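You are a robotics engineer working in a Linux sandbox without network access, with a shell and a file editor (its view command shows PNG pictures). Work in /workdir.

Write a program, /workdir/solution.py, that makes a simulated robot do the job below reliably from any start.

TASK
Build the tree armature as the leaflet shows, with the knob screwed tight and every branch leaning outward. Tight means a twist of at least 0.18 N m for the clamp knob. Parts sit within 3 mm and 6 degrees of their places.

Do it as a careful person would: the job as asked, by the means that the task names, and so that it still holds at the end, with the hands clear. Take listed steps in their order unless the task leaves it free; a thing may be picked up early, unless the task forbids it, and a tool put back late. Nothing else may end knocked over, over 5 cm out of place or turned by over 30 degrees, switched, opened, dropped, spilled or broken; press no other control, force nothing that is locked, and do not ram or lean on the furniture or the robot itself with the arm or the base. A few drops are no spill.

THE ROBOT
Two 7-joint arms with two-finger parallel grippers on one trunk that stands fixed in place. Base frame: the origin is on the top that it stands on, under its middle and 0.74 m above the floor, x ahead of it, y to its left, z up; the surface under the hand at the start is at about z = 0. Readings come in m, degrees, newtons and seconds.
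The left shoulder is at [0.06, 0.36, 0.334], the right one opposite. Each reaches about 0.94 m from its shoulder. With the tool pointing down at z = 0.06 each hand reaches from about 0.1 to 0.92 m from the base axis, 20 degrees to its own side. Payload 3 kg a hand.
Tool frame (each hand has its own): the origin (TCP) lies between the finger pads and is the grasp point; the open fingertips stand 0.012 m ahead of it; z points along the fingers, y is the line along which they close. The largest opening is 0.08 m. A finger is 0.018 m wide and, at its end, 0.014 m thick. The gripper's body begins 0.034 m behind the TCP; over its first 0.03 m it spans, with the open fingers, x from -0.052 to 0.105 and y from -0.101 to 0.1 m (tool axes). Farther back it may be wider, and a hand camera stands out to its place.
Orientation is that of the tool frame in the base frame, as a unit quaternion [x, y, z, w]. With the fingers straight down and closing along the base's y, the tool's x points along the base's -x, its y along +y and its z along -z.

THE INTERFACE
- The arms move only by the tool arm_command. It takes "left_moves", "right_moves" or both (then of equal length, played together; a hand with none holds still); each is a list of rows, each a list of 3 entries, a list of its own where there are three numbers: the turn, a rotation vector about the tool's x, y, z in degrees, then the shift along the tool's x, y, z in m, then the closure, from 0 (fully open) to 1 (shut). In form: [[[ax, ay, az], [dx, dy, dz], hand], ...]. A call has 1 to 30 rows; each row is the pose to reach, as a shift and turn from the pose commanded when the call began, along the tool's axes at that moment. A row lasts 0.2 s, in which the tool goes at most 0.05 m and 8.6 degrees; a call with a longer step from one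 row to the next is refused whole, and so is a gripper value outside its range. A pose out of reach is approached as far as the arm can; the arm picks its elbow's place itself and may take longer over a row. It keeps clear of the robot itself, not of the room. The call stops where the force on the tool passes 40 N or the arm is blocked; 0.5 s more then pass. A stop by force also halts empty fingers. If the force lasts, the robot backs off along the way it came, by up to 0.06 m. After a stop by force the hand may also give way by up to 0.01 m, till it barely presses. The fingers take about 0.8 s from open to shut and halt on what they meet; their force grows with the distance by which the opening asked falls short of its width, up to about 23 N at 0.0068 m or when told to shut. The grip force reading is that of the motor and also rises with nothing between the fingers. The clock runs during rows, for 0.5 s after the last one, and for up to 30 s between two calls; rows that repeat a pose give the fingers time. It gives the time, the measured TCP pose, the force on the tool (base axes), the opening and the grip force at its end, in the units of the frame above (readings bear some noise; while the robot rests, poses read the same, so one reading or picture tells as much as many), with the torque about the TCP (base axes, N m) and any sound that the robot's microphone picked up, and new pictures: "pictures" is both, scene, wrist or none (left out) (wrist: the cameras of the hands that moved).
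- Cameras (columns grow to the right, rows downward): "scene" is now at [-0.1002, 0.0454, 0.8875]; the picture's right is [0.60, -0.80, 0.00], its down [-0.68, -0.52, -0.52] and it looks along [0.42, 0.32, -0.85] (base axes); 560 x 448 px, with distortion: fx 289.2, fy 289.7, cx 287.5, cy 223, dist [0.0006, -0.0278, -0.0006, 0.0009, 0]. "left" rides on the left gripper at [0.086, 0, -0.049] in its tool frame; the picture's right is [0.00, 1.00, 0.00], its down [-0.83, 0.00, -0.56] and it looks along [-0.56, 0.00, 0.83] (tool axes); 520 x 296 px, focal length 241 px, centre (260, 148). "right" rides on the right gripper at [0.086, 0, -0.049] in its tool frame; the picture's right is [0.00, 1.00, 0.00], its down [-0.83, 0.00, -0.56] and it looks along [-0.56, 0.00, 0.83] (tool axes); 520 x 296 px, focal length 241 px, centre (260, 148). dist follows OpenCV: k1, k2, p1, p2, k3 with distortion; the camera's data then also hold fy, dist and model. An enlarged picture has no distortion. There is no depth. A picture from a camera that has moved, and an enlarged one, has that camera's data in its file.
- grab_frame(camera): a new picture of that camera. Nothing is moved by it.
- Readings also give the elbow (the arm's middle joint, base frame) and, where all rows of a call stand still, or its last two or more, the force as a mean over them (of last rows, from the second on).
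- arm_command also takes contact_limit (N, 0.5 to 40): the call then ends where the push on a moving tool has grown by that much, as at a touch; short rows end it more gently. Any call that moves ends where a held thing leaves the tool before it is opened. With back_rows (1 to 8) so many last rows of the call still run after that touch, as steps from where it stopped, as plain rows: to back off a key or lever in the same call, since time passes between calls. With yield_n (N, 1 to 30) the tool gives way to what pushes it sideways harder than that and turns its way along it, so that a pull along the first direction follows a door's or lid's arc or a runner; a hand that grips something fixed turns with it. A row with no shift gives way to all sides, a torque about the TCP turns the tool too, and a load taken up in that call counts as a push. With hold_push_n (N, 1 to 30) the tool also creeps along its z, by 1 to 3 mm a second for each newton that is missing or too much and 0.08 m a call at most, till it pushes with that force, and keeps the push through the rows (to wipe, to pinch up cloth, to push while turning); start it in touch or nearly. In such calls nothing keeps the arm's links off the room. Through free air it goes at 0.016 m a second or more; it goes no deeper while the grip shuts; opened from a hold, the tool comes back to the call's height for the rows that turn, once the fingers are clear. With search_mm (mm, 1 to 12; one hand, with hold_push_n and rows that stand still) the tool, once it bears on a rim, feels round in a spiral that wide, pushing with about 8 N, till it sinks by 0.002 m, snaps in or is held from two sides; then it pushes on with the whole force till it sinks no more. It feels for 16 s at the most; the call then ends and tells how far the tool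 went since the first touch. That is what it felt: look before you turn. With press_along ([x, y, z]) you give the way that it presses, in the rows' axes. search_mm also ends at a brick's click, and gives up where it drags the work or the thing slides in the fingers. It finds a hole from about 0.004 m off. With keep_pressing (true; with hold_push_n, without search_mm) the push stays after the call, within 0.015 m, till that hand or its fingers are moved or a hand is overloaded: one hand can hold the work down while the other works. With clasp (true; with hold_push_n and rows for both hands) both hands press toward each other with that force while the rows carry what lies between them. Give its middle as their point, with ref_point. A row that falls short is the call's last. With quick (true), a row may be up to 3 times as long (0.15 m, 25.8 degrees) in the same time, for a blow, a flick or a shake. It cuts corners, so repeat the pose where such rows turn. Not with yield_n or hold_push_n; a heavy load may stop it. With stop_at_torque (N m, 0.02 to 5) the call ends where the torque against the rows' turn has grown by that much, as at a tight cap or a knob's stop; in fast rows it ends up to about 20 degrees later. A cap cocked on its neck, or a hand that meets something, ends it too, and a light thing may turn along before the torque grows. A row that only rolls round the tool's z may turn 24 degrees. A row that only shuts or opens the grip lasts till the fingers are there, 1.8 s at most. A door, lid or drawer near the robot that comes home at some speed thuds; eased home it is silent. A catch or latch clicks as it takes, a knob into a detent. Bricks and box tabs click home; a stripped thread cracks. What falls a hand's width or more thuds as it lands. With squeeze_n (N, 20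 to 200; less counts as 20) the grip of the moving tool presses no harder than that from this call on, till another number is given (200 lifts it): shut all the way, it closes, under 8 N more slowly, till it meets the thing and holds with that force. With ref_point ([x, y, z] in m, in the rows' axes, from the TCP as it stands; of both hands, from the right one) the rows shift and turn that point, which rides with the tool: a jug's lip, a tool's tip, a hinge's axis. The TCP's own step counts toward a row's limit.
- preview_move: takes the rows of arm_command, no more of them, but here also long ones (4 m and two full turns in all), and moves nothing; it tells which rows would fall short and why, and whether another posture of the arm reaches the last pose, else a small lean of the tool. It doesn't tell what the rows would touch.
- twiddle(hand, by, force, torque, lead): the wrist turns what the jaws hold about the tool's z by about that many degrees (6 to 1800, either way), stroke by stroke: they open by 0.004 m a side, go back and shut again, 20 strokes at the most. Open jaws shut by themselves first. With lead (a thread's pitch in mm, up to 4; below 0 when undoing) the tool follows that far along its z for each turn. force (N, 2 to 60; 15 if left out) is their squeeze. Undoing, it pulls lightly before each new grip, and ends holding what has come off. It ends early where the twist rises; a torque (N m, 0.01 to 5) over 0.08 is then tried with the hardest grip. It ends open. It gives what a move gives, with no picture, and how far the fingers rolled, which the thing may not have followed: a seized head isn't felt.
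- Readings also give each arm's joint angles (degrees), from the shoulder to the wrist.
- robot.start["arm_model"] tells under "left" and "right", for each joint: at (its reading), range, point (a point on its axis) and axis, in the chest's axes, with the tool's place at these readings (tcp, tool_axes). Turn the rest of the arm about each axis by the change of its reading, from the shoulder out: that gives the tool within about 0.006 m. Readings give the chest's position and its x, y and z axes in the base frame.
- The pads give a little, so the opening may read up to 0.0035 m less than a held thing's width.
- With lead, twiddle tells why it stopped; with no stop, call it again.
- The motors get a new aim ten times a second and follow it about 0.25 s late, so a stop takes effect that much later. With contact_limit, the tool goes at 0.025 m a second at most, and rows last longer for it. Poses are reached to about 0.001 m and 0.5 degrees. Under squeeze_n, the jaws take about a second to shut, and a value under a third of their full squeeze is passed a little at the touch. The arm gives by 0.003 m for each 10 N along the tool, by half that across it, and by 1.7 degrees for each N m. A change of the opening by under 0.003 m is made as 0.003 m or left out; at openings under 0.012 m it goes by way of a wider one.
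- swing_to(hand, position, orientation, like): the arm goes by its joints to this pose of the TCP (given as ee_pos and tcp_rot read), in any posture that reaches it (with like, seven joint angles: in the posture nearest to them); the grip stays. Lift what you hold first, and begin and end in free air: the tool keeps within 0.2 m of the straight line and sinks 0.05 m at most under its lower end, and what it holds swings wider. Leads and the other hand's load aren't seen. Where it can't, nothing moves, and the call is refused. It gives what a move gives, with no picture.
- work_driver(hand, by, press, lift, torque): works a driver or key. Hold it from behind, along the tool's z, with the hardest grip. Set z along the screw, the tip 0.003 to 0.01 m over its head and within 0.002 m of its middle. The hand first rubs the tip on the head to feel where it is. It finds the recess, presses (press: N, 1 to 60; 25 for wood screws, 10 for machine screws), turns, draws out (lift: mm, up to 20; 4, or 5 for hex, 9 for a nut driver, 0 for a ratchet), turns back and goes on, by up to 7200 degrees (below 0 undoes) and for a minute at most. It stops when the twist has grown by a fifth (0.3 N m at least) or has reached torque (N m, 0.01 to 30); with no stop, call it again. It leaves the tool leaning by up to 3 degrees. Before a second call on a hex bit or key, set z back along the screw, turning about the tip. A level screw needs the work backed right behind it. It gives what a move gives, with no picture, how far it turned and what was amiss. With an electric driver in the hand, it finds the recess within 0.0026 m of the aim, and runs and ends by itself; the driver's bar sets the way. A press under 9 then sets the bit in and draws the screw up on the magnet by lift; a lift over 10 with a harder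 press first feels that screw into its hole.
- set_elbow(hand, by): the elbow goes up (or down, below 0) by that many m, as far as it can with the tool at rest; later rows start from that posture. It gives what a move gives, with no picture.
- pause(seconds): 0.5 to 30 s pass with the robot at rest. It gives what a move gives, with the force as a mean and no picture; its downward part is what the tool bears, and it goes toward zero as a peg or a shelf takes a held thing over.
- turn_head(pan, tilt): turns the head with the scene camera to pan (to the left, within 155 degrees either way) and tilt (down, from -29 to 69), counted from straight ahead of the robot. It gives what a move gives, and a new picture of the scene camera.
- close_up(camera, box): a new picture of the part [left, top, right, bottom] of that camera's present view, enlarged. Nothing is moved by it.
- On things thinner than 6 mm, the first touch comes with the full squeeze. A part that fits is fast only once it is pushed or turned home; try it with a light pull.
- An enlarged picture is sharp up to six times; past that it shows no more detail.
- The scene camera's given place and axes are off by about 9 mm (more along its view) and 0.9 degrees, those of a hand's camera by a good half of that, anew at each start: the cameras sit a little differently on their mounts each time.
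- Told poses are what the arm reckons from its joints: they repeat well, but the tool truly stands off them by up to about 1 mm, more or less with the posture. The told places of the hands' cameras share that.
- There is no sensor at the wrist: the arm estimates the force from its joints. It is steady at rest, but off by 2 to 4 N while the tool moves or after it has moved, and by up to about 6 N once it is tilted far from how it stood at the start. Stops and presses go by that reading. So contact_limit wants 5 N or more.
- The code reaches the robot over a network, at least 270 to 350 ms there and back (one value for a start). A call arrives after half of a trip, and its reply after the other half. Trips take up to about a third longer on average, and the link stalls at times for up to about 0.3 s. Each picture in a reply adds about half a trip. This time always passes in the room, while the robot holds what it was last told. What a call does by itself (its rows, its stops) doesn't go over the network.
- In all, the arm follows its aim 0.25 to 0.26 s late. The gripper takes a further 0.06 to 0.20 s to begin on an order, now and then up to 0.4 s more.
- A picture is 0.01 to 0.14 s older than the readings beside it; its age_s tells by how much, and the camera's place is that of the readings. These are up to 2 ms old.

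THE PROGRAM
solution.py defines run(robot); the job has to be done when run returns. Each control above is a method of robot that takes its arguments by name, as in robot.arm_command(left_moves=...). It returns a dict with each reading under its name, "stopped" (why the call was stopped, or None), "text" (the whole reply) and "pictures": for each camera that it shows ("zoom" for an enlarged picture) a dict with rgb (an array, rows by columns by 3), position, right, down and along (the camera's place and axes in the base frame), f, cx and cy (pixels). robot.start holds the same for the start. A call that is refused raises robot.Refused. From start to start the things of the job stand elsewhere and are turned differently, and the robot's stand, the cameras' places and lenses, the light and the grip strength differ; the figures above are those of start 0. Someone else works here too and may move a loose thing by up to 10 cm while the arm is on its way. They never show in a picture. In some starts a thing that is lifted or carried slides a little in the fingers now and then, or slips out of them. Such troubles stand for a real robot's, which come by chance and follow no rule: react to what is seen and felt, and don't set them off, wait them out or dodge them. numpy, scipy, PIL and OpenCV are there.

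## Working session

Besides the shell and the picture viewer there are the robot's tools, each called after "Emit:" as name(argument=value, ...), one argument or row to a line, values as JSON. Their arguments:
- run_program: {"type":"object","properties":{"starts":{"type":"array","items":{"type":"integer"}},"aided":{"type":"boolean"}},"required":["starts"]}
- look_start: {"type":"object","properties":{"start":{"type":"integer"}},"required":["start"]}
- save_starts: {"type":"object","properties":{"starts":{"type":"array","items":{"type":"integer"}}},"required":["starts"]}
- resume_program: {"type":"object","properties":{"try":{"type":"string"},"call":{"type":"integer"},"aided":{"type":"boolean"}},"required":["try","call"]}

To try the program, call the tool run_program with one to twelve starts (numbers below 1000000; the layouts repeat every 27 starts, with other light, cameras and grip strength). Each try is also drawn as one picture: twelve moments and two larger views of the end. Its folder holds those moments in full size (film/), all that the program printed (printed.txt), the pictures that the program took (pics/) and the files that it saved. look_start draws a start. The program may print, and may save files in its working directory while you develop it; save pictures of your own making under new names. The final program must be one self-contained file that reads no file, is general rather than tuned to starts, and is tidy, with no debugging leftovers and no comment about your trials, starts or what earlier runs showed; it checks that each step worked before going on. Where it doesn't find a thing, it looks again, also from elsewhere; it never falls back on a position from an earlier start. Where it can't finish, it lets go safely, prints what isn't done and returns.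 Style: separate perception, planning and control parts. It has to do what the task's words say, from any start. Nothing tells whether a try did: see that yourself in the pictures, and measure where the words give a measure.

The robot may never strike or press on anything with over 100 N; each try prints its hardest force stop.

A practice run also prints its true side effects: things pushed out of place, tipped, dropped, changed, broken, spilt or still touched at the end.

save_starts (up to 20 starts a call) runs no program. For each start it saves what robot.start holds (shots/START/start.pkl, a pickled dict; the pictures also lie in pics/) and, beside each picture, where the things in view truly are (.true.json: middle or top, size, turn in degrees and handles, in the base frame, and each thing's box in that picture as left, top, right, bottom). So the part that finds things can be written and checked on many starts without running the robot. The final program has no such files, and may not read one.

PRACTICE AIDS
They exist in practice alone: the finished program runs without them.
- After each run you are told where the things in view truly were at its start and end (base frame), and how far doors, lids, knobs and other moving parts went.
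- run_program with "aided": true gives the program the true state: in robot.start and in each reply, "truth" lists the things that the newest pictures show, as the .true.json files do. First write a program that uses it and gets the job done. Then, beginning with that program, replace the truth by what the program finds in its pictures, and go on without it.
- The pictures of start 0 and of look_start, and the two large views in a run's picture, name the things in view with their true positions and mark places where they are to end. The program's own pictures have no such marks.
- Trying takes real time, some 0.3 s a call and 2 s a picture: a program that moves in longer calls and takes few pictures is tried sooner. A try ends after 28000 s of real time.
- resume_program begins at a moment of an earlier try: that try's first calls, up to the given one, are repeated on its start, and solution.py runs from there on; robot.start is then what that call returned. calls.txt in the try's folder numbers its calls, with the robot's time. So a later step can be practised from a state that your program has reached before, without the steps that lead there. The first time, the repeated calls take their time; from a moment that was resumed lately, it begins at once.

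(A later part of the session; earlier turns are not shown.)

Emit:
run_program(
  starts=[81,82,83,84,85,86,87,88,90,91,93,94],
  aided=true,
)

```text
start 81: the program ran to its end; ended at 2840 s after 941 calls; force stops 0; side effects: none; picture: runs/021_start81/film.png
truly, at the start (base frame, m): armature board middle [0.313, 0.389, 0.023], turned -90.0 degrees; square post middle [0.364, 0.521, 0.082], turned -95.0 degrees; large cork ring middle [0.201, 0.196, 0.008], turned -107.0 degrees; medium cork ring middle [0.162, 0.081, 0.008], turned -74.0 degrees; small cork ring middle [0.184, 0.271, 0.008], turned -107.0 degrees; four-way hub middle [0.377, 0.213, 0.01], turned -87.0 degrees; two-way hub middle [0.496, 0.115, 0.01], turned -101.0 degrees; long branch middle [0.417, 0.753, 0.055], turned -5.0 degrees; long branch middle [0.413, 0.716, 0.055], turned -5.0 degrees; long branch middle [0.41, 0.678, 0.055], turned -5.0 degrees; long branch middle [0.406, 0.64, 0.055], turned -5.0 degrees; short branch middle [0.386, 0.604, 0.043], turned -5.0 degrees; short branch middle [0.382, 0.566, 0.043], turned -5.0 degrees; clamp knob middle [0.288, 0.635, 0.01], turned -171.0 degrees; armature leaflet middle [0.582, 0.438, 0.133], turned -94.0 degrees; branch holder middle [0.384, 0.636, 0.011], turned -95.0 degrees
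truly, at the end (base frame, m): armature board middle [0.371, 0.129, 0.023], turned -91.0 degrees; square post middle [0.371, 0.129, 0.102], turned -90.0 degrees; large cork ring middle [0.371, 0.129, 0.057], turned 179.0 degrees; medium cork ring middle [0.371, 0.129, 0.073], turned -91.0 degrees; four-way hub middle [0.371, 0.129, 0.107], turned -91.0 degrees; spacer middle [0.371, 0.129, 0.132], turned -90.0 degrees; two-way hub middle [0.371, 0.129, 0.157], turned 90.0 degrees; long branch middle [0.25, 0.743, 0.005], turned -13.0 degrees; long branch middle [0.413, 0.716, 0.055], turned -5.0 degrees; long branch middle [0.409, 0.678, 0.055], turned -5.0 degrees; long branch middle [0.406, 0.64, 0.055], turned -5.0 degrees; short branch middle [0.386, 0.604, 0.043], turned -5.0 degrees; short branch middle [0.382, 0.566, 0.043], turned -5.0 degrees; clamp knob middle [0.371, 0.129, 0.177], turned 121.0 degrees; tall log middle [0.41, -0.305, 0.06], turned 180.0 degrees; medium log middle [0.395, -0.225, 0.042], turned -140.0 degrees
Trying again: the long branch has slipped out of the left hand
Trying again: the grip missed the long branch
Trying again: the grip missed the long branch
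Trying again: the grip missed the long branch
Trying again: the grip missed the long branch
Trying again: not found: long branch
Trying again: not found: long branch
Trying again: not found: long branch
Trying again: not found: long branch
Trying again: not found: long branch
Trying again: not found: long branch
Trying again: not found: long branch
Giving up: not found: long branch
Not done: fit the long branch, fit the long branch, fit the long branch, fit the long branch, fit the short branch, fit the short branch
clock 2840 wall 7071 calls 941

start 82: the program ran to its end; ended at 338 s after 148 calls; force stops 0; side effects: none; picture: runs/021_start82/film.png
truly, at the start (base frame, m): armature board middle [0.281, 0.265, 0.023], turned -100.0 degrees; square post middle [0.448, 0.416, 0.082], turned -73.0 degrees; large cork ring middle [0.179, 0.075, 0.008], turned -107.0 degrees; medium cork ring middle [0.175, -0.077, 0.008], turned -82.0 degrees; small cork ring middle [0.29, 0.092, 0.008], turned -84.0 degrees; four-way hub middle [0.427, 0.092, 0.01], turned -89.0 degrees; two-way hub middle [0.376, -0.057, 0.01], turned -115.0 degrees; long branch middle [0.408, 0.651, 0.055], turned 17.0 degrees; long branch middle [0.419, 0.615, 0.055], turned 17.0 degrees; long branch middle [0.431, 0.578, 0.055], turned 17.0 degrees; long branch middle [0.442, 0.542, 0.055], turned 17.0 degrees; short branch middle [0.437, 0.501, 0.043], turned 17.0 degrees; short branch middle [0.448, 0.464, 0.043], turned 17.0 degrees; branch holder middle [0.422, 0.53, 0.011], turned -73.0 degrees; armature leaflet middle [0.624, 0.27, 0.133], turned -90.0 degrees; short log middle [0.38, -0.245, 0.025], turned -100.0 degrees
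truly, at the end (base frame, m): armature board middle [0.411, 0.255, 0.023], turned -100.0 degrees; square post middle [0.199, 0.66, 0.011], turned -26.0 degrees; large cork ring middle [0.179, 0.075, 0.008], turned -107.0 degrees; medium cork ring middle [0.175, -0.077, 0.008], turned -82.0 degrees; small cork ring middle [0.29, 0.092, 0.008], turned -84.0 degrees; four-way hub middle [0.427, 0.092, 0.01], turned -89.0 degrees; spacer middle [0.24, 0.426, 0.015], turned -57.0 degrees; two-way hub middle [0.376, -0.057, 0.01], turned -115.0 degrees; long branch middle [0.408, 0.651, 0.055], turned 17.0 degrees; long branch middle [0.419, 0.615, 0.055], turned 17.0 degrees; long branch middle [0.43, 0.578, 0.055], turned 17.0 degrees; long branch middle [0.441, 0.542, 0.055], turned 17.0 degrees; short branch middle [0.436, 0.501, 0.043], turned 17.0 degrees; short branch middle [0.447, 0.464, 0.043], turned 17.0 degrees; clamp knob middle [0.173, 0.424, 0.01], turned 169.0 degrees; branch holder middle [0.422, 0.53, 0.011], turned -73.0 degrees
Trying again: the post has slipped out of the left hand
, 3]
                                ~~~~^^^^^^^^
TypeError: 'NoneType' object is not subscriptable

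clock 338 wall 836 calls 148

start 83: the program ran to its end; ended at 346 s after 148 calls; force stops 0; side effects: none; picture: runs/021_start83/film.png
truly, at the start (base frame, m): armature board middle [0.306, 0.286, 0.023], turned -85.0 degrees; square post middle [0.452, 0.382, 0.082], turned -88.0 degrees; large cork ring middle [0.148, 0.093, 0.008], turned -85.0 degrees; medium cork ring middle [0.311, -0.074, 0.008], turned -92.0 degrees; small cork ring middle [0.222, 0.123, 0.008], turned -78.0 degrees; four-way hub middle [0.394, 0.095, 0.01], turned -93.0 degrees; two-way hub middle [0.508, -0.028, 0.01], turned -90.0 degrees; long branch middle [0.476, 0.619, 0.055], turned 2.0 degrees; long branch middle [0.477, 0.581, 0.055], turned 2.0 degrees; long branch middle [0.478, 0.543, 0.055], turned 2.0 degrees; long branch middle [0.479, 0.505, 0.055], turned 2.0 degrees; short branch middle [0.464, 0.467, 0.043], turned 2.0 degrees; short branch middle [0.465, 0.429, 0.043], turned 2.0 degrees; branch holder middle [0.458, 0.499, 0.011], turned -88.0 degrees; armature leaflet middle [0.626, 0.274, 0.133], turned -90.0 degrees
truly, at the end (base frame, m): armature board middle [0.412, 0.186, 0.023], turned -85.0 degrees; square post middle [0.22, 0.24, 0.011], turned -69.0 degrees; large cork ring middle [0.148, 0.093, 0.008], turned -85.0 degrees; medium cork ring middle [0.311, -0.074, 0.008], turned -92.0 degrees; small cork ring middle [0.222, 0.123, 0.008], turned -78.0 degrees; four-way hub middle [0.4, 0.0, 0.01], turned -93.0 degrees; spacer middle [0.277, 0.44, 0.015], turned -92.0 degrees; long branch middle [0.477, 0.619, 0.055], turned 1.0 degrees; long branch middle [0.477, 0.581, 0.055], turned 1.0 degrees; long branch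 middle [0.478, 0.543, 0.055], turned 1.0 degrees; long branch middle [0.479, 0.505, 0.055], turned 1.0 degrees; short branch middle [0.464, 0.467, 0.043], turned 1.0 degrees; short branch middle [0.464, 0.43, 0.043], turned 1.0 degrees; branch holder middle [0.457, 0.499, 0.011], turned -89.0 degrees; armature leaflet middle [0.626, 0.274, 0.133], turned -90.0 degrees
Trying again: the post has slipped out of the left hand
, 3]
                                ~~~~^^^^^^^^
TypeError: 'NoneType' object is not subscriptable

clock 346 wall 864 calls 148

start 84: the program ran to its end; ended at 975 s after 404 calls; force stops 1, the hardest at 40 N; side effects: none; picture: runs/021_start84/film.png
truly, at the start (base frame, m): armature board middle [0.304, 0.268, 0.023], turned -86.0 degrees; square post middle [0.393, 0.457, 0.082], turned -87.0 degrees; large cork ring middle [0.203, 0.069, 0.008], turned -97.0 degrees; medium cork ring middle [0.168, -0.02, 0.008], turned -77.0 degrees; small cork ring middle [0.276, 0.069, 0.008], turned -73.0 degrees; four-way hub middle [0.378, 0.077, 0.01], turned -94.0 degrees; spacer middle [0.327, 0.393, 0.015], turned -96.0 degrees; two-way hub middle [0.503, 0.005, 0.01], turned -81.0 degrees; long branch middle [0.411, 0.694, 0.055], turned 3.0 degrees; long branch middle [0.413, 0.657, 0.055], turned 3.0 degrees; long branch middle [0.415, 0.619, 0.055], turned 3.0 degrees; long branch middle [0.417, 0.581, 0.055], turned 3.0 degrees; short branch middle [0.402, 0.542, 0.043], turned 3.0 degrees; short branch middle [0.404, 0.504, 0.043], turned 3.0 degrees; clamp knob middle [0.292, 0.5, 0.01], turned -146.0 degrees; branch holder middle [0.396, 0.573, 0.011], turned -87.0 degrees
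truly, at the end (base frame, m): armature board middle [0.392, 0.167, 0.023], turned -86.0 degrees; square post middle [0.392, 0.167, 0.102], turned -84.0 degrees; large cork ring middle [0.392, 0.167, 0.057], turned -176.0 degrees; medium cork ring middle [0.392, 0.167, 0.073], turned -85.0 degrees; small cork ring middle [0.392, 0.167, 0.089], turned -84.0 degrees; four-way hub middle [0.392, 0.167, 0.107], turned -175.0 degrees; spacer middle [0.392, 0.167, 0.132], turned 97.0 degrees; two-way hub middle [0.392, 0.167, 0.157], turned -85.0 degrees; long branch middle [0.252, 0.537, 0.005], turned 30.0 degrees; long branch middle [0.413, 0.656, 0.055], turned 3.0 degrees; long branch middle [0.415, 0.618, 0.055], turned 3.0 degrees; long branch middle [0.417, 0.58, 0.055], turned 3.0 degrees; short branch middle [0.402, 0.542, 0.043], turned 3.0 degrees; short branch middle [0.404, 0.504, 0.043], turned 3.0 degrees; clamp knob middle [0.392, 0.166, 0.177], turned -168.0 degrees; branch holder middle [0.395, 0.573, 0.011], turned -87.0 degrees
Trying again: the post has slipped out of the left hand
Trying again: the long branch has slipped out of the left hand
Trying again: the left arm did not get through: stopped (left hand): the force on the tool passed its limit at 40 N (the readings are from after the stop); the commanded pose is now the measured one
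Trying again: the left arm did not get through: stopped (left hand): the arm was blocked; the commanded pose is now the measured one
, 3]
                                ~~~~^^^^^^^^
TypeError: 'NoneType' object is not subscriptable

clock 975 wall 2689 calls 404

start 85: the program ran to its end; ended at 1513 s after 618 calls; force stops 0; side effects: none; picture: runs/021_start85/film.png
truly, at the start (base frame, m): armature board middle [0.364, 0.255, 0.023], turned -81.0 degrees; square post middle [0.393, 0.455, 0.082], turned -101.0 degrees; large cork ring middle [0.183, 0.103, 0.008], turned -103.0 degrees; medium cork ring middle [0.213, -0.056, 0.008], turned -112.0 degrees; small cork ring middle [0.143, 0.232, 0.008], turned -119.0 degrees; four-way hub middle [0.402, 0.084, 0.01], turned -95.0 degrees; spacer middle [0.369, 0.389, 0.015], turned -53.0 degrees; two-way hub middle [0.492, -0.047, 0.01], turned -101.0 degrees; long branch middle [0.468, 0.681, 0.055], turned -11.0 degrees; long branch middle [0.461, 0.644, 0.055], turned -11.0 degrees; long branch middle [0.453, 0.607, 0.055], turned -11.0 degrees; long branch middle [0.446, 0.569, 0.055], turned -11.0 degrees; short branch middle [0.422, 0.535, 0.043], turned -11.0 degrees; short branch middle [0.415, 0.498, 0.043], turned -11.0 degrees; armature leaflet middle [0.607, 0.239, 0.133], turned -92.0 degrees; branch holder middle [0.423, 0.568, 0.011], turned -101.0 degrees
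truly, at the end (base frame, m): armature board middle [0.373, 0.126, 0.023], turned -81.0 degrees; square post middle [0.373, 0.125, 0.102], turned -82.0 degrees; large cork ring middle [0.374, 0.125, 0.057], turned -84.0 degrees; medium cork ring middle [0.373, 0.125, 0.073], turned -174.0 degrees; small cork ring middle [0.374, 0.126, 0.089], turned -84.0 degrees; four-way hub middle [0.374, 0.126, 0.107], turned 6.0 degrees; spacer middle [0.374, 0.126, 0.132], turned -171.0 degrees; two-way hub middle [0.373, 0.126, 0.157], turned -84.0 degrees; long branch middle [0.366, 0.199, 0.15], turned 96.0 degrees; long branch middle [0.382, 0.052, 0.15], turned -84.0 degrees; long branch middle [0.3, 0.118, 0.15], turned -174.0 degrees; long branch middle [0.447, 0.134, 0.15], turned 6.0 degrees; short branch middle [0.273, 0.591, 0.005], turned -102.0 degrees; short branch middle [0.414, 0.496, 0.043], turned -10.0 degrees; clamp knob middle [0.373, 0.125, 0.177], turned 152.0 degrees; branch holder middle [0.422, 0.565, 0.011], turned -100.0 degrees
Trying again: the fingers did not get round the four-way hub
Trying again: the four-way hub has slipped out of the left hand
Trying again: the long branch has slipped out of the left hand
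Trying again: the left arm did not get through: stopped (left hand): the arm was blocked (hand on something outside); the commanded pose is now the measured one
Trying again: the long branch has slipped out of the left hand
Trying again: the long branch has slipped out of the right hand
Trying again: the left hand did not get through: stopped in row 3 (left hand): the arm was blocked (hand on something outside); the commanded pose is now the measured one
Trying again: the short branch has slipped out of the left hand
, 3]
                                ~~~~^^^^^^^^
TypeError: 'NoneType' object is not subscriptable

clock 1512 wall 4339 calls 618

start 86: the program ran to its end; ended at 1217 s after 560 calls; force stops 0; side effects: none; picture: runs/021_start86/film.png
truly, at the start (base frame, m): armature board middle [0.355, 0.363, 0.023], turned -81.0 degrees; square post middle [0.378, 0.528, 0.082], turned -102.0 degrees; large cork ring middle [0.293, 0.146, 0.008], turned -81.0 degrees; medium cork ring middle [0.236, 0.058, 0.008], turned -125.0 degrees; small cork ring middle [0.302, 0.223, 0.008], turned -107.0 degrees; four-way hub middle [0.398, 0.192, 0.01], turned -94.0 degrees; two-way hub middle [0.371, 0.057, 0.01], turned -90.0 degrees; long branch middle [0.456, 0.753, 0.055], turned -12.0 degrees; long branch middle [0.448, 0.716, 0.055], turned -12.0 degrees; long branch middle [0.44, 0.678, 0.055], turned -12.0 degrees; long branch middle [0.433, 0.641, 0.055], turned -12.0 degrees; short branch middle [0.408, 0.607, 0.043], turned -12.0 degrees; short branch middle [0.401, 0.57, 0.043], turned -12.0 degrees; clamp knob middle [0.306, 0.61, 0.01], turned 155.0 degrees; armature leaflet middle [0.614, 0.341, 0.133], turned -89.0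 degrees; branch holder middle [0.41, 0.64, 0.011], turned -102.0 degrees
truly, at the end (base frame, m): armature board middle [0.404, 0.253, 0.023], turned -81.0 degrees; square post middle [0.404, 0.253, 0.102], turned -172.0 degrees; large cork ring middle [0.404, 0.253, 0.057], turned -172.0 degrees; medium cork ring middle [0.404, 0.253, 0.073], turned -172.0 degrees; small cork ring middle [0.404, 0.253, 0.089], turned -172.0 degrees; four-way hub middle [0.404, 0.253, 0.107], turned -172.0 degrees; spacer middle [0.404, 0.253, 0.132], turned -173.0 degrees; two-way hub middle [0.405, 0.253, 0.157], turned -82.0 degrees; long branch middle [0.414, 0.18, 0.15], turned -82.0 degrees; long branch middle [0.394, 0.326, 0.15], turned 98.0 degrees; long branch middle [0.477, 0.263, 0.15], turned 8.0 degrees; long branch middle [0.331, 0.243, 0.15], turned -172.0 degrees; short branch middle [0.399, 0.292, 0.188], turned 98.0 degrees; short branch middle [0.41, 0.213, 0.188], turned -82.0 degrees; clamp knob middle [0.404, 0.253, 0.177], turned 102.0 degrees; tall log middle [0.41, -0.305, 0.06], turned 180.0 degrees
Trying again: the long branch has slipped out of the left hand
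Trying again: the short branch has slipped out of the left hand
Trying again: the short branch is out of reach
The armature is built.
clock 1216 wall 3452 calls 560

start 87: the program ran to its end; ended at 1504 s after 691 calls; force stops 0; side effects: none; picture: runs/021_start87/film.png
truly, at the start (base frame, m): armature board middle [0.355, 0.277, 0.023], turned -102.0 degrees; square post middle [0.375, 0.455, 0.082], turned -109.0 degrees; large cork ring middle [0.178, 0.027, 0.008], turned -100.0 degrees; medium cork ring middle [0.276, -0.022, 0.008], turned -57.0 degrees; small cork ring middle [0.235, 0.096, 0.008], turned -93.0 degrees; four-way hub middle [0.438, 0.096, 0.01], turned -78.0 degrees; spacer middle [0.296, 0.44, 0.015], turned -102.0 degrees; two-way hub middle [0.401, -0.05, 0.01], turned -112.0 degrees; long branch middle [0.479, 0.669, 0.055], turned -19.0 degrees; long branch middle [0.467, 0.633, 0.055], turned -19.0 degrees; long branch middle [0.455, 0.597, 0.055], turned -19.0 degrees; long branch middle [0.443, 0.561, 0.055], turned -19.0 degrees; short branch middle [0.415, 0.53, 0.043], turned -19.0 degrees; short branch middle [0.403, 0.494, 0.043], turned -19.0 degrees; clamp knob middle [0.297, 0.543, 0.01], turned -149.0 degrees; armature leaflet middle [0.621, 0.323, 0.133], turned -90.0 degrees
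truly, at the end (base frame, m): armature board middle [0.382, 0.139, 0.023], turned -103.0 degrees; large cork ring middle [0.383, 0.138, 0.057], turned -14.0 degrees; medium cork ring middle [0.382, 0.138, 0.073], turned -14.0 degrees; small cork ring middle [0.382, 0.139, 0.089], turned -14.0 degrees; four-way hub middle [0.382, 0.138, 0.107], turned -104.0 degrees; spacer middle [0.382, 0.138, 0.132], turned -104.0 degrees; two-way hub middle [0.382, 0.138, 0.157], turned -104.0 degrees; long branch middle [0.454, 0.12, 0.15], turned -14.0 degrees; long branch middle [0.311, 0.156, 0.15], turned 166.0 degrees; long branch middle [0.4, 0.21, 0.15], turned 76.0 degrees; long branch middle [0.364, 0.067, 0.15], turned -104.0 degrees; short branch middle [0.391, 0.177, 0.186], turned 76.0 degrees; short branch middle [0.373, 0.1, 0.188], turned -104.0 degrees; clamp knob middle [0.382, 0.138, 0.177], turned -160.0 degrees; tall log middle [0.41, -0.405, 0.06], turned 180.0 degrees; medium log middle [0.395, -0.325, 0.042], turned -140.0 degrees
Trying again: the post has slipped out of the left hand
Trying again: the long branch has slipped out of the left hand
Trying again: the short branch has slipped out of the left hand
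Trying again: there is no way for the short branch to its place
Trying again: there is no way for the short branch to its place
Trying again: there is no way for the short branch to its place
The armature is built.
clock 1504 wall 4348 calls 691

start 88: the program ran to its end; ended at 961 s after 371 calls; force stops 1, the hardest at 40 N; side effects: none; picture: runs/021_start88/film.png
truly, at the start (base frame, m): armature board middle [0.293, 0.273, 0.023], turned -84.0 degrees; square post middle [0.457, 0.387, 0.082], turned -88.0 degrees; large cork ring middle [0.182, 0.051, 0.008], turned -114.0 degrees; medium cork ring middle [0.332, 0.026, 0.008], turned -86.0 degrees; small cork ring middle [0.23, 0.133, 0.008], turned -120.0 degrees; four-way hub middle [0.442, 0.096, 0.01], turned -79.0 degrees; spacer middle [0.268, 0.397, 0.015], turned -77.0 degrees; two-way hub middle [0.414, -0.062, 0.01], turned -103.0 degrees; long branch middle [0.48, 0.624, 0.055], turned 2.0 degrees; long branch middle [0.482, 0.586, 0.055], turned 2.0 degrees; long branch middle [0.483, 0.548, 0.055], turned 2.0 degrees; long branch middle [0.484, 0.51, 0.055], turned 2.0 degrees; short branch middle [0.468, 0.472, 0.043], turned 2.0 degrees; short branch middle [0.469, 0.434, 0.043], turned 2.0 degrees; armature leaflet middle [0.62, 0.272, 0.133], turned -89.0 degrees; branch holder middle [0.462, 0.504, 0.011], turned -88.0 degrees
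truly, at the end (base frame, m): armature board middle [0.413, 0.205, 0.023], turned -84.0 degrees; square post middle [0.413, 0.205, 0.102], turned -174.0 degrees; four-way hub middle [0.413, 0.205, 0.107], turned -176.0 degrees; long branch middle [0.217, 0.063, 0.006], turned -43.0 degrees; long branch middle [0.481, 0.586, 0.055], turned 2.0 degrees; long branch middle [0.482, 0.548, 0.055], turned 2.0 degrees; long branch middle [0.484, 0.51, 0.055], turned 2.0 degrees; short branch middle [0.468, 0.472, 0.043], turned 2.0 degrees; short branch middle [0.469, 0.434, 0.043], turned 2.0 degrees; tall log middle [0.41, -0.405, 0.06], turned 180.0 degrees; medium log middle [0.395, -0.325, 0.042], turned -140.0 degrees; toadstool stalk middle [0.325, -0.355, 0.022], turned 180.0 degrees; short log middle [0.38, -0.245, 0.025], turned -100.0 degrees; toadstool stalk middle [0.325, -0.415, 0.022], turned 180.0 degrees; toadstool cap middle [0.255, -0.34, 0.01], turned 180.0 degrees; toadstool cap middle [0.255, -0.415, 0.01], turned 180.0 degrees
Trying again: the grip missed the small ring
Trying again: the long branch has slipped out of the left hand
Trying again: the left arm did not get through: stopped (left hand): the force on the tool passed its limit at 40 N (the readings are from after the stop); the commanded pose is now the measured one
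Trying again: the left hand did not get through: stopped in row 3 (left hand): the arm was blocked (hand on something outside); the commanded pose is now the measured one
, 3]
                                ~~~~^^^^^^^^
TypeError: 'NoneType' object is not subscriptable

clock 961 wall 2376 calls 371

start 90: the program ran to its end; ended at 271 s after 127 calls; force stops 0; side effects: none; picture: runs/021_start90/film.png
truly, at the start (base frame, m): armature board middle [0.353, 0.274, 0.023], turned -92.0 degrees; square post middle [0.408, 0.43, 0.082], turned -89.0 degrees; large cork ring middle [0.181, 0.117, 0.008], turned -118.0 degrees; medium cork ring middle [0.177, -0.069, 0.008], turned -98.0 degrees; small cork ring middle [0.276, 0.123, 0.008], turned -103.0 degrees; four-way hub middle [0.387, 0.091, 0.01], turned -109.0 degrees; spacer middle [0.337, 0.396, 0.015], turned -116.0 degrees; two-way hub middle [0.481, -0.052, 0.01], turned -116.0 degrees; long branch middle [0.436, 0.666, 0.055], turned 1.0 degrees; long branch middle [0.436, 0.628, 0.055], turned 1.0 degrees; long branch middle [0.437, 0.59, 0.055], turned 1.0 degrees; long branch middle [0.437, 0.552, 0.055], turned 1.0 degrees; short branch middle [0.421, 0.514, 0.043], turned 1.0 degrees; short branch middle [0.421, 0.476, 0.043], turned 1.0 degrees; branch holder middle [0.415, 0.546, 0.011], turned -89.0 degrees; armature leaflet middle [0.617, 0.248, 0.133], turned -90.0 degrees
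truly, at the end (base frame, m): armature board middle [0.422, 0.249, 0.023], turned -92.0 degrees; square post middle [0.24, 0.64, 0.011], turned 81.0 degrees; large cork ring middle [0.181, 0.117, 0.008], turned -118.0 degrees; medium cork ring middle [0.177, -0.069, 0.008], turned -98.0 degrees; small cork ring middle [0.276, 0.123, 0.008], turned -103.0 degrees; four-way hub middle [0.387, 0.091, 0.01], turned -109.0 degrees; spacer middle [0.337, 0.396, 0.015], turned -116.0 degrees; two-way hub middle [0.481, -0.052, 0.01], turned -116.0 degrees; long branch middle [0.436, 0.666, 0.055], turned 1.0 degrees; long branch middle [0.436, 0.628, 0.055], turned 1.0 degrees; long branch middle [0.437, 0.59, 0.055], turned 1.0 degrees; long branch middle [0.437, 0.552, 0.055], turned 1.0 degrees; short branch middle [0.421, 0.514, 0.043], turned 1.0 degrees; short branch middle [0.421, 0.476, 0.043], turned 1.0 degrees; branch holder middle [0.415, 0.546, 0.011], turned -89.0 degrees; tall log middle [0.41, -0.405, 0.06], turned 180.0 degrees
Trying again: the grip missed the board
Trying again: the post has slipped out of the left hand
, 3]
                                ~~~~^^^^^^^^
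TypeError: 'NoneType' object is not subscriptable

clock 271 wall 568 calls 127

start 91: the program ran to its end; ended at 1358 s after 554 calls; force stops 0; side effects: none; picture: runs/021_start91/film.png
truly, at the start (base frame, m): armature board middle [0.369, 0.259, 0.023], turned -93.0 degrees; square post middle [0.359, 0.42, 0.082], turned -98.0 degrees; large cork ring middle [0.185, 0.06, 0.008], turned -71.0 degrees; medium cork ring middle [0.246, -0.022, 0.008], turned -91.0 degrees; small cork ring middle [0.188, 0.141, 0.008], turned -100.0 degrees; four-way hub middle [0.396, 0.095, 0.01], turned -97.0 degrees; two-way hub middle [0.4, -0.03, 0.01], turned -70.0 degrees; long branch middle [0.422, 0.649, 0.055], turned -8.0 degrees; long branch middle [0.417, 0.612, 0.055], turned -8.0 degrees; long branch middle [0.412, 0.574, 0.055], turned -8.0 degrees; long branch middle [0.406, 0.536, 0.055], turned -8.0 degrees; short branch middle [0.384, 0.501, 0.043], turned -8.0 degrees; short branch middle [0.379, 0.463, 0.043], turned -8.0 degrees; branch holder middle [0.384, 0.533, 0.011], turned -98.0 degrees; armature leaflet middle [0.602, 0.243, 0.133], turned -85.0 degrees
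truly, at the end (base frame, m): armature board middle [0.387, 0.139, 0.023], turned -93.0 degrees; square post middle [0.387, 0.139, 0.102], turned 176.0 degrees; large cork ring middle [0.387, 0.139, 0.057], turned -6.0 degrees; medium cork ring middle [0.387, 0.139, 0.073], turned 174.0 degrees; four-way hub middle [0.387, 0.139, 0.107], turned -5.0 degrees; spacer middle [0.387, 0.139, 0.132], turned -95.0 degrees; two-way hub middle [0.387, 0.139, 0.157], turned -95.0 degrees; long branch middle [0.313, 0.146, 0.15], turned 175.0 degrees; long branch middle [0.46, 0.132, 0.15], turned -5.0 degrees; long branch middle [0.38, 0.065, 0.15], turned -95.0 degrees; long branch middle [0.394, 0.212, 0.15], turned 85.0 degrees; short branch middle [0.521, 0.561, 0.005], turned -132.0 degrees; short branch middle [0.378, 0.464, 0.043], turned -8.0 degrees; clamp knob middle [0.387, 0.139, 0.177], turned 109.0 degrees; branch holder middle [0.383, 0.534, 0.011], turned -98.0 degrees; tall log middle [0.41, -0.405, 0.06], turned 180.0 degrees
Trying again: the long branch has slipped out of the left hand
Trying again: the short branch has slipped out of the left hand
, 3]
                                ~~~~^^^^^^^^
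TypeError: 'NoneType' object is not subscriptable

clock 1358 wall 4465 calls 554

start 93: the program ran to its end; ended at 957 s after 382 calls; force stops 0; side effects: none; picture: runs/021_start93/film.png
truly, at the start (base frame, m): armature board middle [0.331, 0.371, 0.023], turned -101.0 degrees; square post middle [0.436, 0.522, 0.082], turned -76.0 degrees; large cork ring middle [0.178, 0.185, 0.008], turned -92.0 degrees; medium cork ring middle [0.168, 0.06, 0.008], turned -115.0 degrees; small cork ring middle [0.272, 0.204, 0.008], turned -77.0 degrees; four-way hub middle [0.386, 0.17, 0.01], turned -94.0 degrees; two-way hub middle [0.47, 0.077, 0.01], turned -91.0 degrees; long branch middle [0.409, 0.759, 0.055], turned 14.0 degrees; long branch middle [0.418, 0.722, 0.055], turned 14.0 degrees; long branch middle [0.427, 0.685, 0.055], turned 14.0 degrees; long branch middle [0.436, 0.648, 0.055], turned 14.0 degrees; short branch middle [0.429, 0.607, 0.043], turned 14.0 degrees; short branch middle [0.438, 0.57, 0.043], turned 14.0 degrees; branch holder middle [0.416, 0.637, 0.011], turned -76.0 degrees; armature leaflet middle [0.611, 0.352, 0.133], turned -89.0 degrees; short log middle [0.38, -0.145, 0.025], turned -100.0 degrees
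truly, at the end (base frame, m): armature board middle [0.349, 0.112, 0.023], turned -101.0 degrees; square post middle [0.349, 0.112, 0.102], turned 167.0 degrees; large cork ring middle [0.349, 0.112, 0.057], turned -14.0 degrees; medium cork ring middle [0.35, 0.112, 0.073], turned -103.0 degrees; small cork ring middle [0.349, 0.112, 0.089], turned -105.0 degrees; four-way hub middle [0.349, 0.112, 0.107], turned 165.0 degrees; spacer middle [0.349, 0.112, 0.132], turned 166.0 degrees; two-way hub middle [0.349, 0.112, 0.157], turned -103.0 degrees; long branch middle [0.316, 0.443, 0.006], turned -33.0 degrees; long branch middle [0.417, 0.722, 0.055], turned 14.0 degrees; long branch middle [0.427, 0.685, 0.055], turned 14.0 degrees; long branch middle [0.436, 0.648, 0.055], turned 14.0 degrees; short branch middle [0.429, 0.607, 0.043], turned 14.0 degrees; short branch middle [0.438, 0.57, 0.043], turned 14.0 degrees; clamp knob middle [0.349, 0.112, 0.177], turned 40.0 degrees; armature leaflet middle [0.611, 0.352, 0.133], turned -89.0 degrees
Trying again: the fingers did not get round the four-way hub
Trying again: the long branch has slipped out of the left hand
Trying again: the left arm did not get through: stopped (left hand): the arm was blocked; the commanded pose is now the measured one
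, 3]
                                ~~~~^^^^^^^^
TypeError: 'NoneType' object is not subscriptable

clock 957 wall 2553 calls 382

start 94: the program ran to its end; ended at 1316 s after 575 calls; force stops 0; side effects: none; picture: runs/021_start94/film.png
truly, at the start (base frame, m): armature board middle [0.352, 0.28, 0.023], turned -88.0 degrees; square post middle [0.396, 0.413, 0.082], turned -92.0 degrees; large cork ring middle [0.288, 0.044, 0.008], turned -85.0 degrees; medium cork ring middle [0.309, -0.051, 0.008], turned -102.0 degrees; small cork ring middle [0.281, 0.143, 0.008], turned -121.0 degrees; four-way hub middle [0.404, 0.079, 0.01], turned -79.0 degrees; two-way hub middle [0.374, -0.047, 0.01], turned -102.0 degrees; long branch middle [0.433, 0.648, 0.055], turned -2.0 degrees; long branch middle [0.432, 0.61, 0.055], turned -2.0 degrees; long branch middle [0.431, 0.572, 0.055], turned -2.0 degrees; long branch middle [0.43, 0.534, 0.055], turned -2.0 degrees; short branch middle [0.412, 0.497, 0.043], turned -2.0 degrees; short branch middle [0.411, 0.459, 0.043], turned -2.0 degrees; armature leaflet middle [0.622, 0.2, 0.133], turned -91.0 degrees; branch holder middle [0.407, 0.529, 0.011], turned -92.0 degrees
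truly, at the end (base frame, m): armature board middle [0.421, 0.242, 0.023], turned -89.0 degrees; square post middle [0.422, 0.241, 0.102], turned -89.0 degrees; large cork ring middle [0.422, 0.241, 0.057], turned 0.0 degrees; medium cork ring middle [0.421, 0.242, 0.073], turned 0.0 degrees; four-way hub middle [0.422, 0.242, 0.107], turned -90.0 degrees; spacer middle [0.422, 0.242, 0.132], turned -88.0 degrees; long branch middle [0.495, 0.242, 0.15], turned 0.0 degrees; long branch middle [0.348, 0.241, 0.15], turned -180.0 degrees; long branch middle [0.422, 0.315, 0.15], turned 90.0 degrees; long branch middle [0.422, 0.168, 0.15], turned -90.0 degrees; short branch middle [0.403, 0.037, 0.005], turned -59.0 degrees; short branch middle [0.409, 0.458, 0.043], turned -1.0 degrees; armature leaflet middle [0.622, 0.2, 0.133], turned -91.0 degrees; short log middle [0.38, -0.245, 0.025], turned -100.0 degrees; tall log middle [0.41, -0.405, 0.06], turned 180.0 degrees; medium log middle [0.395, -0.325, 0.042], turned -140.0 degrees
Trying again: the post has slipped out of the left hand
Trying again: the grip missed the two-way hub
Trying again: the long branch has slipped out of the left hand
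Trying again: the short branch has slipped out of the left hand
Trying again: the fingers did not get round the short branch
Trying again: the fingers did not get round the short branch
, 3]
                                ~~~~^^^^^^^^
TypeError: 'NoneType' object is not subscriptable

clock 1316 wall 3523 calls 575
```

```bash
cd /workdir/runs; tail -32 021_start82/trace.txt | cut -c1-200; for s in 84 88 93 85; do echo == $s; grep -n -B8 -A3 "STOPPED.*\(blocked\|limit\)" 021_start$s/trace.txt | cut -c1-230; done
```

```text
    try: r = f(*a, **k)
             ~^^^^^^^^^
  File "solution.py", line 1845, in set_down
    hand, seat = self.fetch(step)
                 ~~~~~~~~~~^^^^^^
  File "solution.py", line 1833, in fetch
    route = self.reach(part, self.planner.carrying(step), rough=step.rough)
  File "solution.py", line 2029, in g
    try: r = f(*a, **k)
             ~^^^^^^^^^
  File "solution.py", line 1782, in reach
    self.make_room(part, onward)
    ~~~~~~~~~~~~~~^^^^^^^^^^^^^^
  File "solution.py", line 2029, in g
    try: r = f(*a, **k)
             ~^^^^^^^^^
  File "solution.py", line 1826, in make_room
    self.set_down(step)
    ~~~~~~~~~~~~~^^^^^^
  File "solution.py", line 2033, in g
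    after(r, *a, **k); return r
    ~~~~~^^^^^^^^^^^^
  File "solution.py", line 2092, in <lambda>
    _hook(Job, 'set_down', lambda r, j, st: _L.say('SET DOWN', st.part.name, st.part.middle))
                                                                             ^^^^^^^^^^^^^^
  File "solution.py", line 396, in middle
    return apply(self.pose, self.shape.middle)
  File "solution.py", line 48, in apply
    return np.asarray(points) @ pose[:3, :3].T + pose[:3, 3]
                                ~~~~^^^^^^^^
TypeError: 'NoneType' object is not subscriptable

== 84
179-382 905s RECOVER long branch 3 [446.1 689.2  15.8] lean 73 ['0.85/431 [446. 689.  16.]', '0.84/430 [446. 689.  16.]', '0.81/419 [446. 688.  17.]', '0.80/431 [446. 688.  16.]'] 17s
180-382 905s FIND [] missing []
181-382 905s FIND [] missing []
182-388 932s   fit  long branch 0.92/141 [ 0.8 -0.  -0.3 -0.2 -0.2 -0.4] at [388.4 686.2  25.8] 
183-388 932s   verified long branch True [446.2 688.9  14.5] lean 72
184-390 946s   feel err [ 1.   0.  -0.8 -0.   0.1  0.1] at [488.  690.7  18.6] F [-1.4 -1.3 -1.3] w 18.1 stopped in row 18 (left hand): the force on the tool changed
185-390 946s REACH long branch left tilt 56 yaw -176 cost 1.1 [-25.9  58.6  -4.1  78.8 -19.5  94.7 -18.8]
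186-391 948s   grip at [488.  690.7  18.7] F [-1.2 -1.1 -1.7] w 8.6 23.6
187:394 954s STOPPED swing_to stopped (left hand): the force on the tool passed its limit at 40 N (the readings are from after the stop); the commanded pose is now the measured one
188-394 954s TROUBLE hop the left arm did not get through: stopped (left hand): the force on the tool passed its limit at 40 N (the readings are from after the stop); the commanded pose is now the measured one
189:396 958s STOPPED swing_to stopped (left hand): the arm was blocked; the commanded pose is now the measured one
190-396 958s TROUBLE hop the left arm did not get through: stopped (left hand): the arm was blocked; the commanded pose is now the measured one
191-401 970s   feel err [-0.1 -0.1 -0.4 -0.   0.   0. ] at [258.3 582.2  19.5] F [-2.1 -0.8 -2.1] w 8.6 
192-404 975s Traceback (most recent call last):
== 88
165-340 842s FIND [] missing ['long branch']
166-345 853s RECOVER long branch 3 False ['0.77/360 [741. 629.  10.]', '0.77/330 [738. 592.  14.]', '0.74/412 [501. 617.  18.]', '0.73/411 [501. 617.  18.]'] 15s
167-345 853s FIND [] missing ['long branch']
168-346 871s   glide err [-0.7 -0.1 -0.4  0.1 -0.   0.2]
169-350 880s RECOVER long branch 4 [500.8 617.2  17.8] lean 73 ['0.76/356 [735. 618.  21.]', '0.75/553 [501. 617.  18.]', '0.75/553 [501. 617.  18.]', '0.75/553 [501. 617.  18.]'] 18s
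170-350 880s FIND [] missing []
171-350 880s FIND [] missing []
172-352 903s   elbow [   4.6  -10.5  -31.9  134.3  -18.7   43.2 -138.2]
173:353 906s STOPPED swing_to stopped (left hand): the force on the tool passed its limit at 40 N (the readings are from after the stop); the commanded pose is now the measured one
174-353 906s TROUBLE hop the left arm did not get through: stopped (left hand): the force on the tool passed its limit at 40 N (the readings are from after the stop); the commanded pose is now the measured one
175:354 909s STOPPED arm_command stopped in row 3 (left hand): the arm was blocked (hand on something outside); the commanded pose is now the measured one
176-354 909s TROUBLE glide the left hand did not get through: stopped in row 3 (left hand): the arm was blocked (hand on something outside); the commanded pose is now the measured one
177-360 924s   fit  long branch 0.96/157 [-0.3  0.1  0.1  0.1  0.2  0.4] at [443.6 615.9  32.1] 
178-360 924s   verified long branch True [501.1 617.5  18.8] lean 74
== 93
178-362 892s RECOVER long branch 3 [440.9 757.1  16.5] lean 72 ['0.84/408 [441. 757.  17.]', '0.84/408 [441. 757.  16.]', '0.84/408 [441. 757.  16.]', '0.83/421 [441. 757.  16.]'] 15s
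179-362 892s FIND [] missing []
180-362 892s FIND [] missing []
181-368 918s   fit  long branch 0.97/90 [ 0.4  0.1 -0.1 -0.   0.1 -0.2] at [384.5 745.3  26. ] 
182-368 918s   verified long branch True [441.2 757.5  14.9] lean 72
183-370 932s   feel err [-0.   0.3 -0.5 -0.  -0.2  0.1] at [482.3 766.7  18.1] F [0.7 1.7 5.6] w 18.0 
184-370 932s REACH long branch left tilt 56 yaw -168 cost 2.3 [-29.4  70.5 -11.9  57.1 -11.1 104.3 -24.4]
185-371 933s   grip at [482.4 766.7  18.1] F [0.4 1.  5.4] w 8.6 45.0
186:374 940s STOPPED swing_to stopped (left hand): the arm was blocked; the commanded pose is now the measured one
187-374 940s TROUBLE hop the left arm did not get through: stopped (left hand): the arm was blocked; the commanded pose is now the measured one
188-379 952s   feel err [-0.   0.4 -0.1  0.1  0.1  0. ] at [356.  417.6  18.1] F [-0.4  1.8  4.3] w 8.6 stopped in row 18 (left hand): the force on the tool changed
189-381 956s   glide err [ 0.5 -0.8 -0.3 -0.  -0.1 -0. ]
== 85
166-357 884s INJECTED DROP ('long branch', 'side') [464.5 672.  107.6]
167-360 889s TROUBLE order the long branch has slipped out of the left hand
168-364 895s   elbow [ 31.7   3.2 -65.7 117.8  -4.8  67.9 -42.6]
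169-368 900s FIND [] missing ['long branch']
170-373 908s FIND [] missing ['long branch']
171-378 918s RECOVER long branch 3 [485.8 667.8  15. ] lean 72 ['0.81/435 [486. 668.  14.]', '0.79/435 [486. 668.  15.]', '0.79/435 [486. 668.  15.]', '0.79/435 [486. 668.  15.]'] 14s
172-378 918s FIND [] missing []
173-378 918s FIND [] missing []
174:380 939s STOPPED swing_to stopped (left hand): the arm was blocked (hand on something outside); the commanded pose is now the measured one
175-380 939s TROUBLE hop the left arm did not get through: stopped (left hand): the arm was blocked (hand on something outside); the commanded pose is now the measured one
176-386 947s   fit  long branch 0.98/112 [-0.4 -0.1  0.2 -0.1  0.2 -0. ] at [428.7 678.4  27.6] 
177-386 947s   verified long branch True [485.7 668.5  15.7] lean 73
--
219-476 1218s   feel err [ 0.2  0.2 -0.1  0.2 -0.  -0.2] at [183.3   7.3  15.3] F [-1.2  1.8  2.9] w 19.8 
220-476 1218s REACH long branch left tilt 15 yaw 129 cost 0.1 [ 66.4  20.8   3.4 148.8   8.7  24.9  10.4]
221-477 1220s   grip at [183.3   7.3  15.3] F [-1.1  1.7  3. ] w 8.8 22.6
222-484 1233s   fit  post 0.00/0 [-0. -0.  0. -0. -0.  0.] at [372.9 126.5  24.3] FAILED
223-484 1233s   fit  four-way hub 0.00/0 [-0.  0.  0.  0.  0.  0.] at [373.2 126.2  96.2] FAILED
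224-485 1233s   fit held long branch 0.88/87 [ 0.7 -0.2  0.3 -0.2  0.9  1.7] at [367.  181.3 147.3] 
225-487 1240s   feel err [-2.6  1.5 -0.4 -0.  -0.1 -0. ] at [371.8 218.6 185.6] F [-0.4 -1.5  3.1] w 8.8 stopped in row 12 (left hand): the force on the tool changed
226-487 1240s INSERT long branch True ((0, 0),) tilt 77 [-0.1  0.3 -1.   0.1 -0.   0. ]
227:489 1243s STOPPED arm_command stopped in row 3 (left hand): the arm was blocked (hand on something outside); the commanded pose is now the measured one
228-489 1243s TROUBLE glide the left hand did not get through: stopped in row 3 (left hand): the arm was blocked (hand on something outside); the commanded pose is now the measured one
229-490 1245s   glide err [-0.1 -0.4  0.9 -0.2  0.  -0. ]
230-490 1245s MOUNTED long branch wall 3420
```

```bash
cd /workdir/dev; cat calls.py; python calls.py 021_start84:392-400 021_start88:350-356 021_start93:372-377 021_start85:378-383 021_start85:486-490
```

```text
from fits import *
def tool(st,h): return frame(1000*np.array(st[h+'_ee_pos']),Rotation.from_quat(st[h+'_tcp_rot']).as_matrix())
def ps(p): return '%s yaw %.0f tilt %.0f'%(p[:3,3].round(),heading(p),180-lean(p))
if __name__=='__main__':
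  for a in sys.argv[1:]:
    run,*ns=a.split(':'); C,F=read(run); print(run)
    for n in [m for n in ns for m in range(int(n.split('-')[0]),int(n.split('-')[-1])+1)]:
        name,kw,r=C[n]; h=kw.get('hand') or ('left' if 'left_moves' in kw else 'right')
        if name in('close_up','preview_move'): continue
        st=[c[2] for c in C[:n] if isinstance(c[2],dict) and 'left_ee_pos' in c[2]][-1]
        if isinstance(r,str): print(n,name,r); continue
        print(n,name[:5],h[0],ps(tool(r,h)),np.array(r[h+'_joint angles']).round(),'like %s'%np.array(kw['like']).round() if 'like' in kw else '',*[l[:200] for l in r['text'].split('\n') if not l.startswith(('left_','right_','chest','head','clock','stops','left joints','right joints'))])
021_start84
392 arm_c l [487. 691.  97.] yaw -176 tilt 56 [-25.  49.  -5.  83. -20.  99. -21.] 
393 arm_c l [488. 691. 327.] yaw -176 tilt 56 [-23.  33.  -7.  77. -23. 121. -30.] 
394 swing l [521. 619. 335.] yaw 173 tilt 50 [-16.  26.  -5.  85. -22. 114. -29.] like [ 44. -24.  -6. 137.  11.  57. -51.] the left wrist leant on something, up to 115 N hardest press of base, trunk or arm so far: 108 N stopped (left hand): the force on the tool passed its limit at 40 N (the readings are from after the stop); the commanded pose is now the measured one
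395 arm_c l [520. 620. 335.] yaw 174 tilt 50 [-16.  26.  -5.  85. -22. 114. -29.]  hardest press of base, trunk or arm so far: 108 N
396 swing l [521. 618. 335.] yaw 174 tilt 50 [-15.  26.  -5.  85. -22. 114. -29.] like [ 73.   4. -16. 107.  15. 124.  17.] the left wrist leant on something, up to 12 N hardest press of base, trunk or arm so far: 108 N stopped (left hand): the arm was blocked; the commanded pose is now the measured one
397 arm_c l [521. 618. 335.] yaw 174 tilt 50 [-15.  26.  -5.  85. -22. 114. -29.]  hardest press of base, trunk or arm so far: 108 N
398 swing l [273. 599. 398.] yaw -86 tilt 56 [-58. -12.  -6. 126.  24. 116.  29.] like [-61. -11.  -4. 126.  24. 117.  29.] hardest press of base, trunk or arm so far: 108 N
400 arm_c l [258. 581. 101.] yaw -86 tilt 56 [-59.  16.  -4. 142.  26.  76.  11.]  hardest press of base, trunk or arm so far: 108 N
021_start88
351 arm_c l [516. 618. 320.] yaw 57 tilt 15 [   5.  -10.  -32.  134.  -19.   43. -138.] 
352 set_e l [516. 618. 320.] yaw 57 tilt 15 [   5.  -10.  -32.  134.  -19.   43. -138.]  left hand out of reach, approached as far as the arm can: row 1
353 swing l [544. 635. 325.] yaw 144 tilt 43 [-11.  26. -13.  85. -18. 106. -53.] like [-17.  39.  -6.  68. -18. 127. -25.] the left wrist leant on something, up to 50 N hardest press of base, trunk or arm so far: 40 N stopped (left hand): the force on the tool passed its limit at 40 N (the readings are from after the stop); the commanded pose is now the measured one
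354 arm_c l [544. 635. 327.] yaw 144 tilt 43 [-11.  26. -13.  85. -18. 106. -53.]  the left wrist leant on something, up to 16 N hardest press of base, trunk or arm so far: 40 N stopped in row 3 (left hand): the arm was blocked (hand on something outside); the commanded pose is now the measured one
355 arm_c l [544. 635. 330.] yaw 144 tilt 43 [-11.  26. -13.  84. -18. 106. -53.]  the left wrist leant on something, up to 13 N hardest press of base, trunk or arm so far: 40 N
356 swing l [530. 618. 318.] yaw -178 tilt 15 [-23.   7.  -4. 110.  -6.  77. -23.] like [-25.   7.  -2. 110.  -6.  77. -23.] hardest press of base, trunk or arm so far: 40 N
021_start93
372 arm_c l [482. 766.  98.] yaw -168 tilt 56 [-28.  60. -13.  64. -12. 108. -26.] 
373 arm_c l [482. 765. 326.] yaw -168 tilt 56 [-26.  48. -16.  54. -17. 129. -35.] 
374 swing l [503. 725. 331.] yaw -171 tilt 51 [-23.  40. -14.  64. -16. 122. -32.] like [ 33. -22.   3. 136.  -6.  50.  25.] the left wrist leant on something, up to 48 N hardest press of base, trunk or arm so far: 47 N stopped (left hand): the arm was blocked; the commanded pose is now the measured one
375 arm_c l [503. 725. 331.] yaw -171 tilt 51 [-23.  40. -14.  64. -16. 122. -32.]  hardest press of base, trunk or arm so far: 47 N
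376 swing l [374. 421. 398.] yaw 147 tilt 56 [  8. -12.  -2. 126. -25. 117. -27.] like [  9. -12.  -3. 126. -25. 117. -27.] hardest press of base, trunk or arm so far: 47 N
021_start85
379 arm_c l [453. 636. 320.] yaw -71 tilt 15 [-44.  -8.   4. 129.  16.  65.  61.] 
380 swing l [518. 669. 321.] yaw 178 tilt 51 [-21.  31.  -5.  78. -21. 115. -30.] like [-19.  36.  -5.  73. -26. 120. -39.] the left wrist leant on something, up to 47 N hardest press of base, trunk or arm so far: 47 N stopped (left hand): the arm was blocked (hand on something outside); the commanded pose is now the measured one
381 arm_c l [518. 669. 321.] yaw 178 tilt 50 [-21.  31.  -5.  78. -21. 115. -30.]  the left wrist leant on something, up to 17 N hardest press of base, trunk or arm so far: 47 N
382 swing l [498. 673. 322.] yaw 165 tilt 55 [-19.  30.  -7.  83. -25. 115. -39.] like [-19.  30.  -8.  82. -25. 116. -39.] hardest press of base, trunk or arm so far: 47 N
021_start85
486 arm_c l [372. 219. 234.] yaw -53 tilt 77 [ -16.   21.   26.  122.   21.  111. -185.]  hardest press of base, trunk or arm so far: 47 N
487 arm_c l [372. 219. 186.] yaw -53 tilt 77 [ -16.   27.   25.  122.   19.  105. -186.]  the left wrist leant on something, up to 13 N hardest press of base, trunk or arm so far: 47 N stopped in row 12 (left hand): the force on the tool changed by as much as was asked; the commanded pose now lies on the row's line, as far along as the tool got
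488 arm_c l [372. 219. 186.] yaw -53 tilt 77 [ -16.   27.   25.  122.   19.  105. -186.]  hardest press of base, trunk or arm so far: 47 N
489 arm_c l [390. 223. 190.] yaw -53 tilt 77 [ -16.   29.   25.  118.   18.  107. -186.]  the left wrist leant on something, up to 13 N hardest press of base, trunk or arm so far: 47 N stopped in row 3 (left hand): the arm was blocked (hand on something outside); the commanded pose is now the measured one
490 arm_c l [390. 224. 269.] yaw -53 tilt 77 [ -18.   20.   27.  118.   21.  116. -184.]  hardest press of base, trunk or arm so far: 47 N
```

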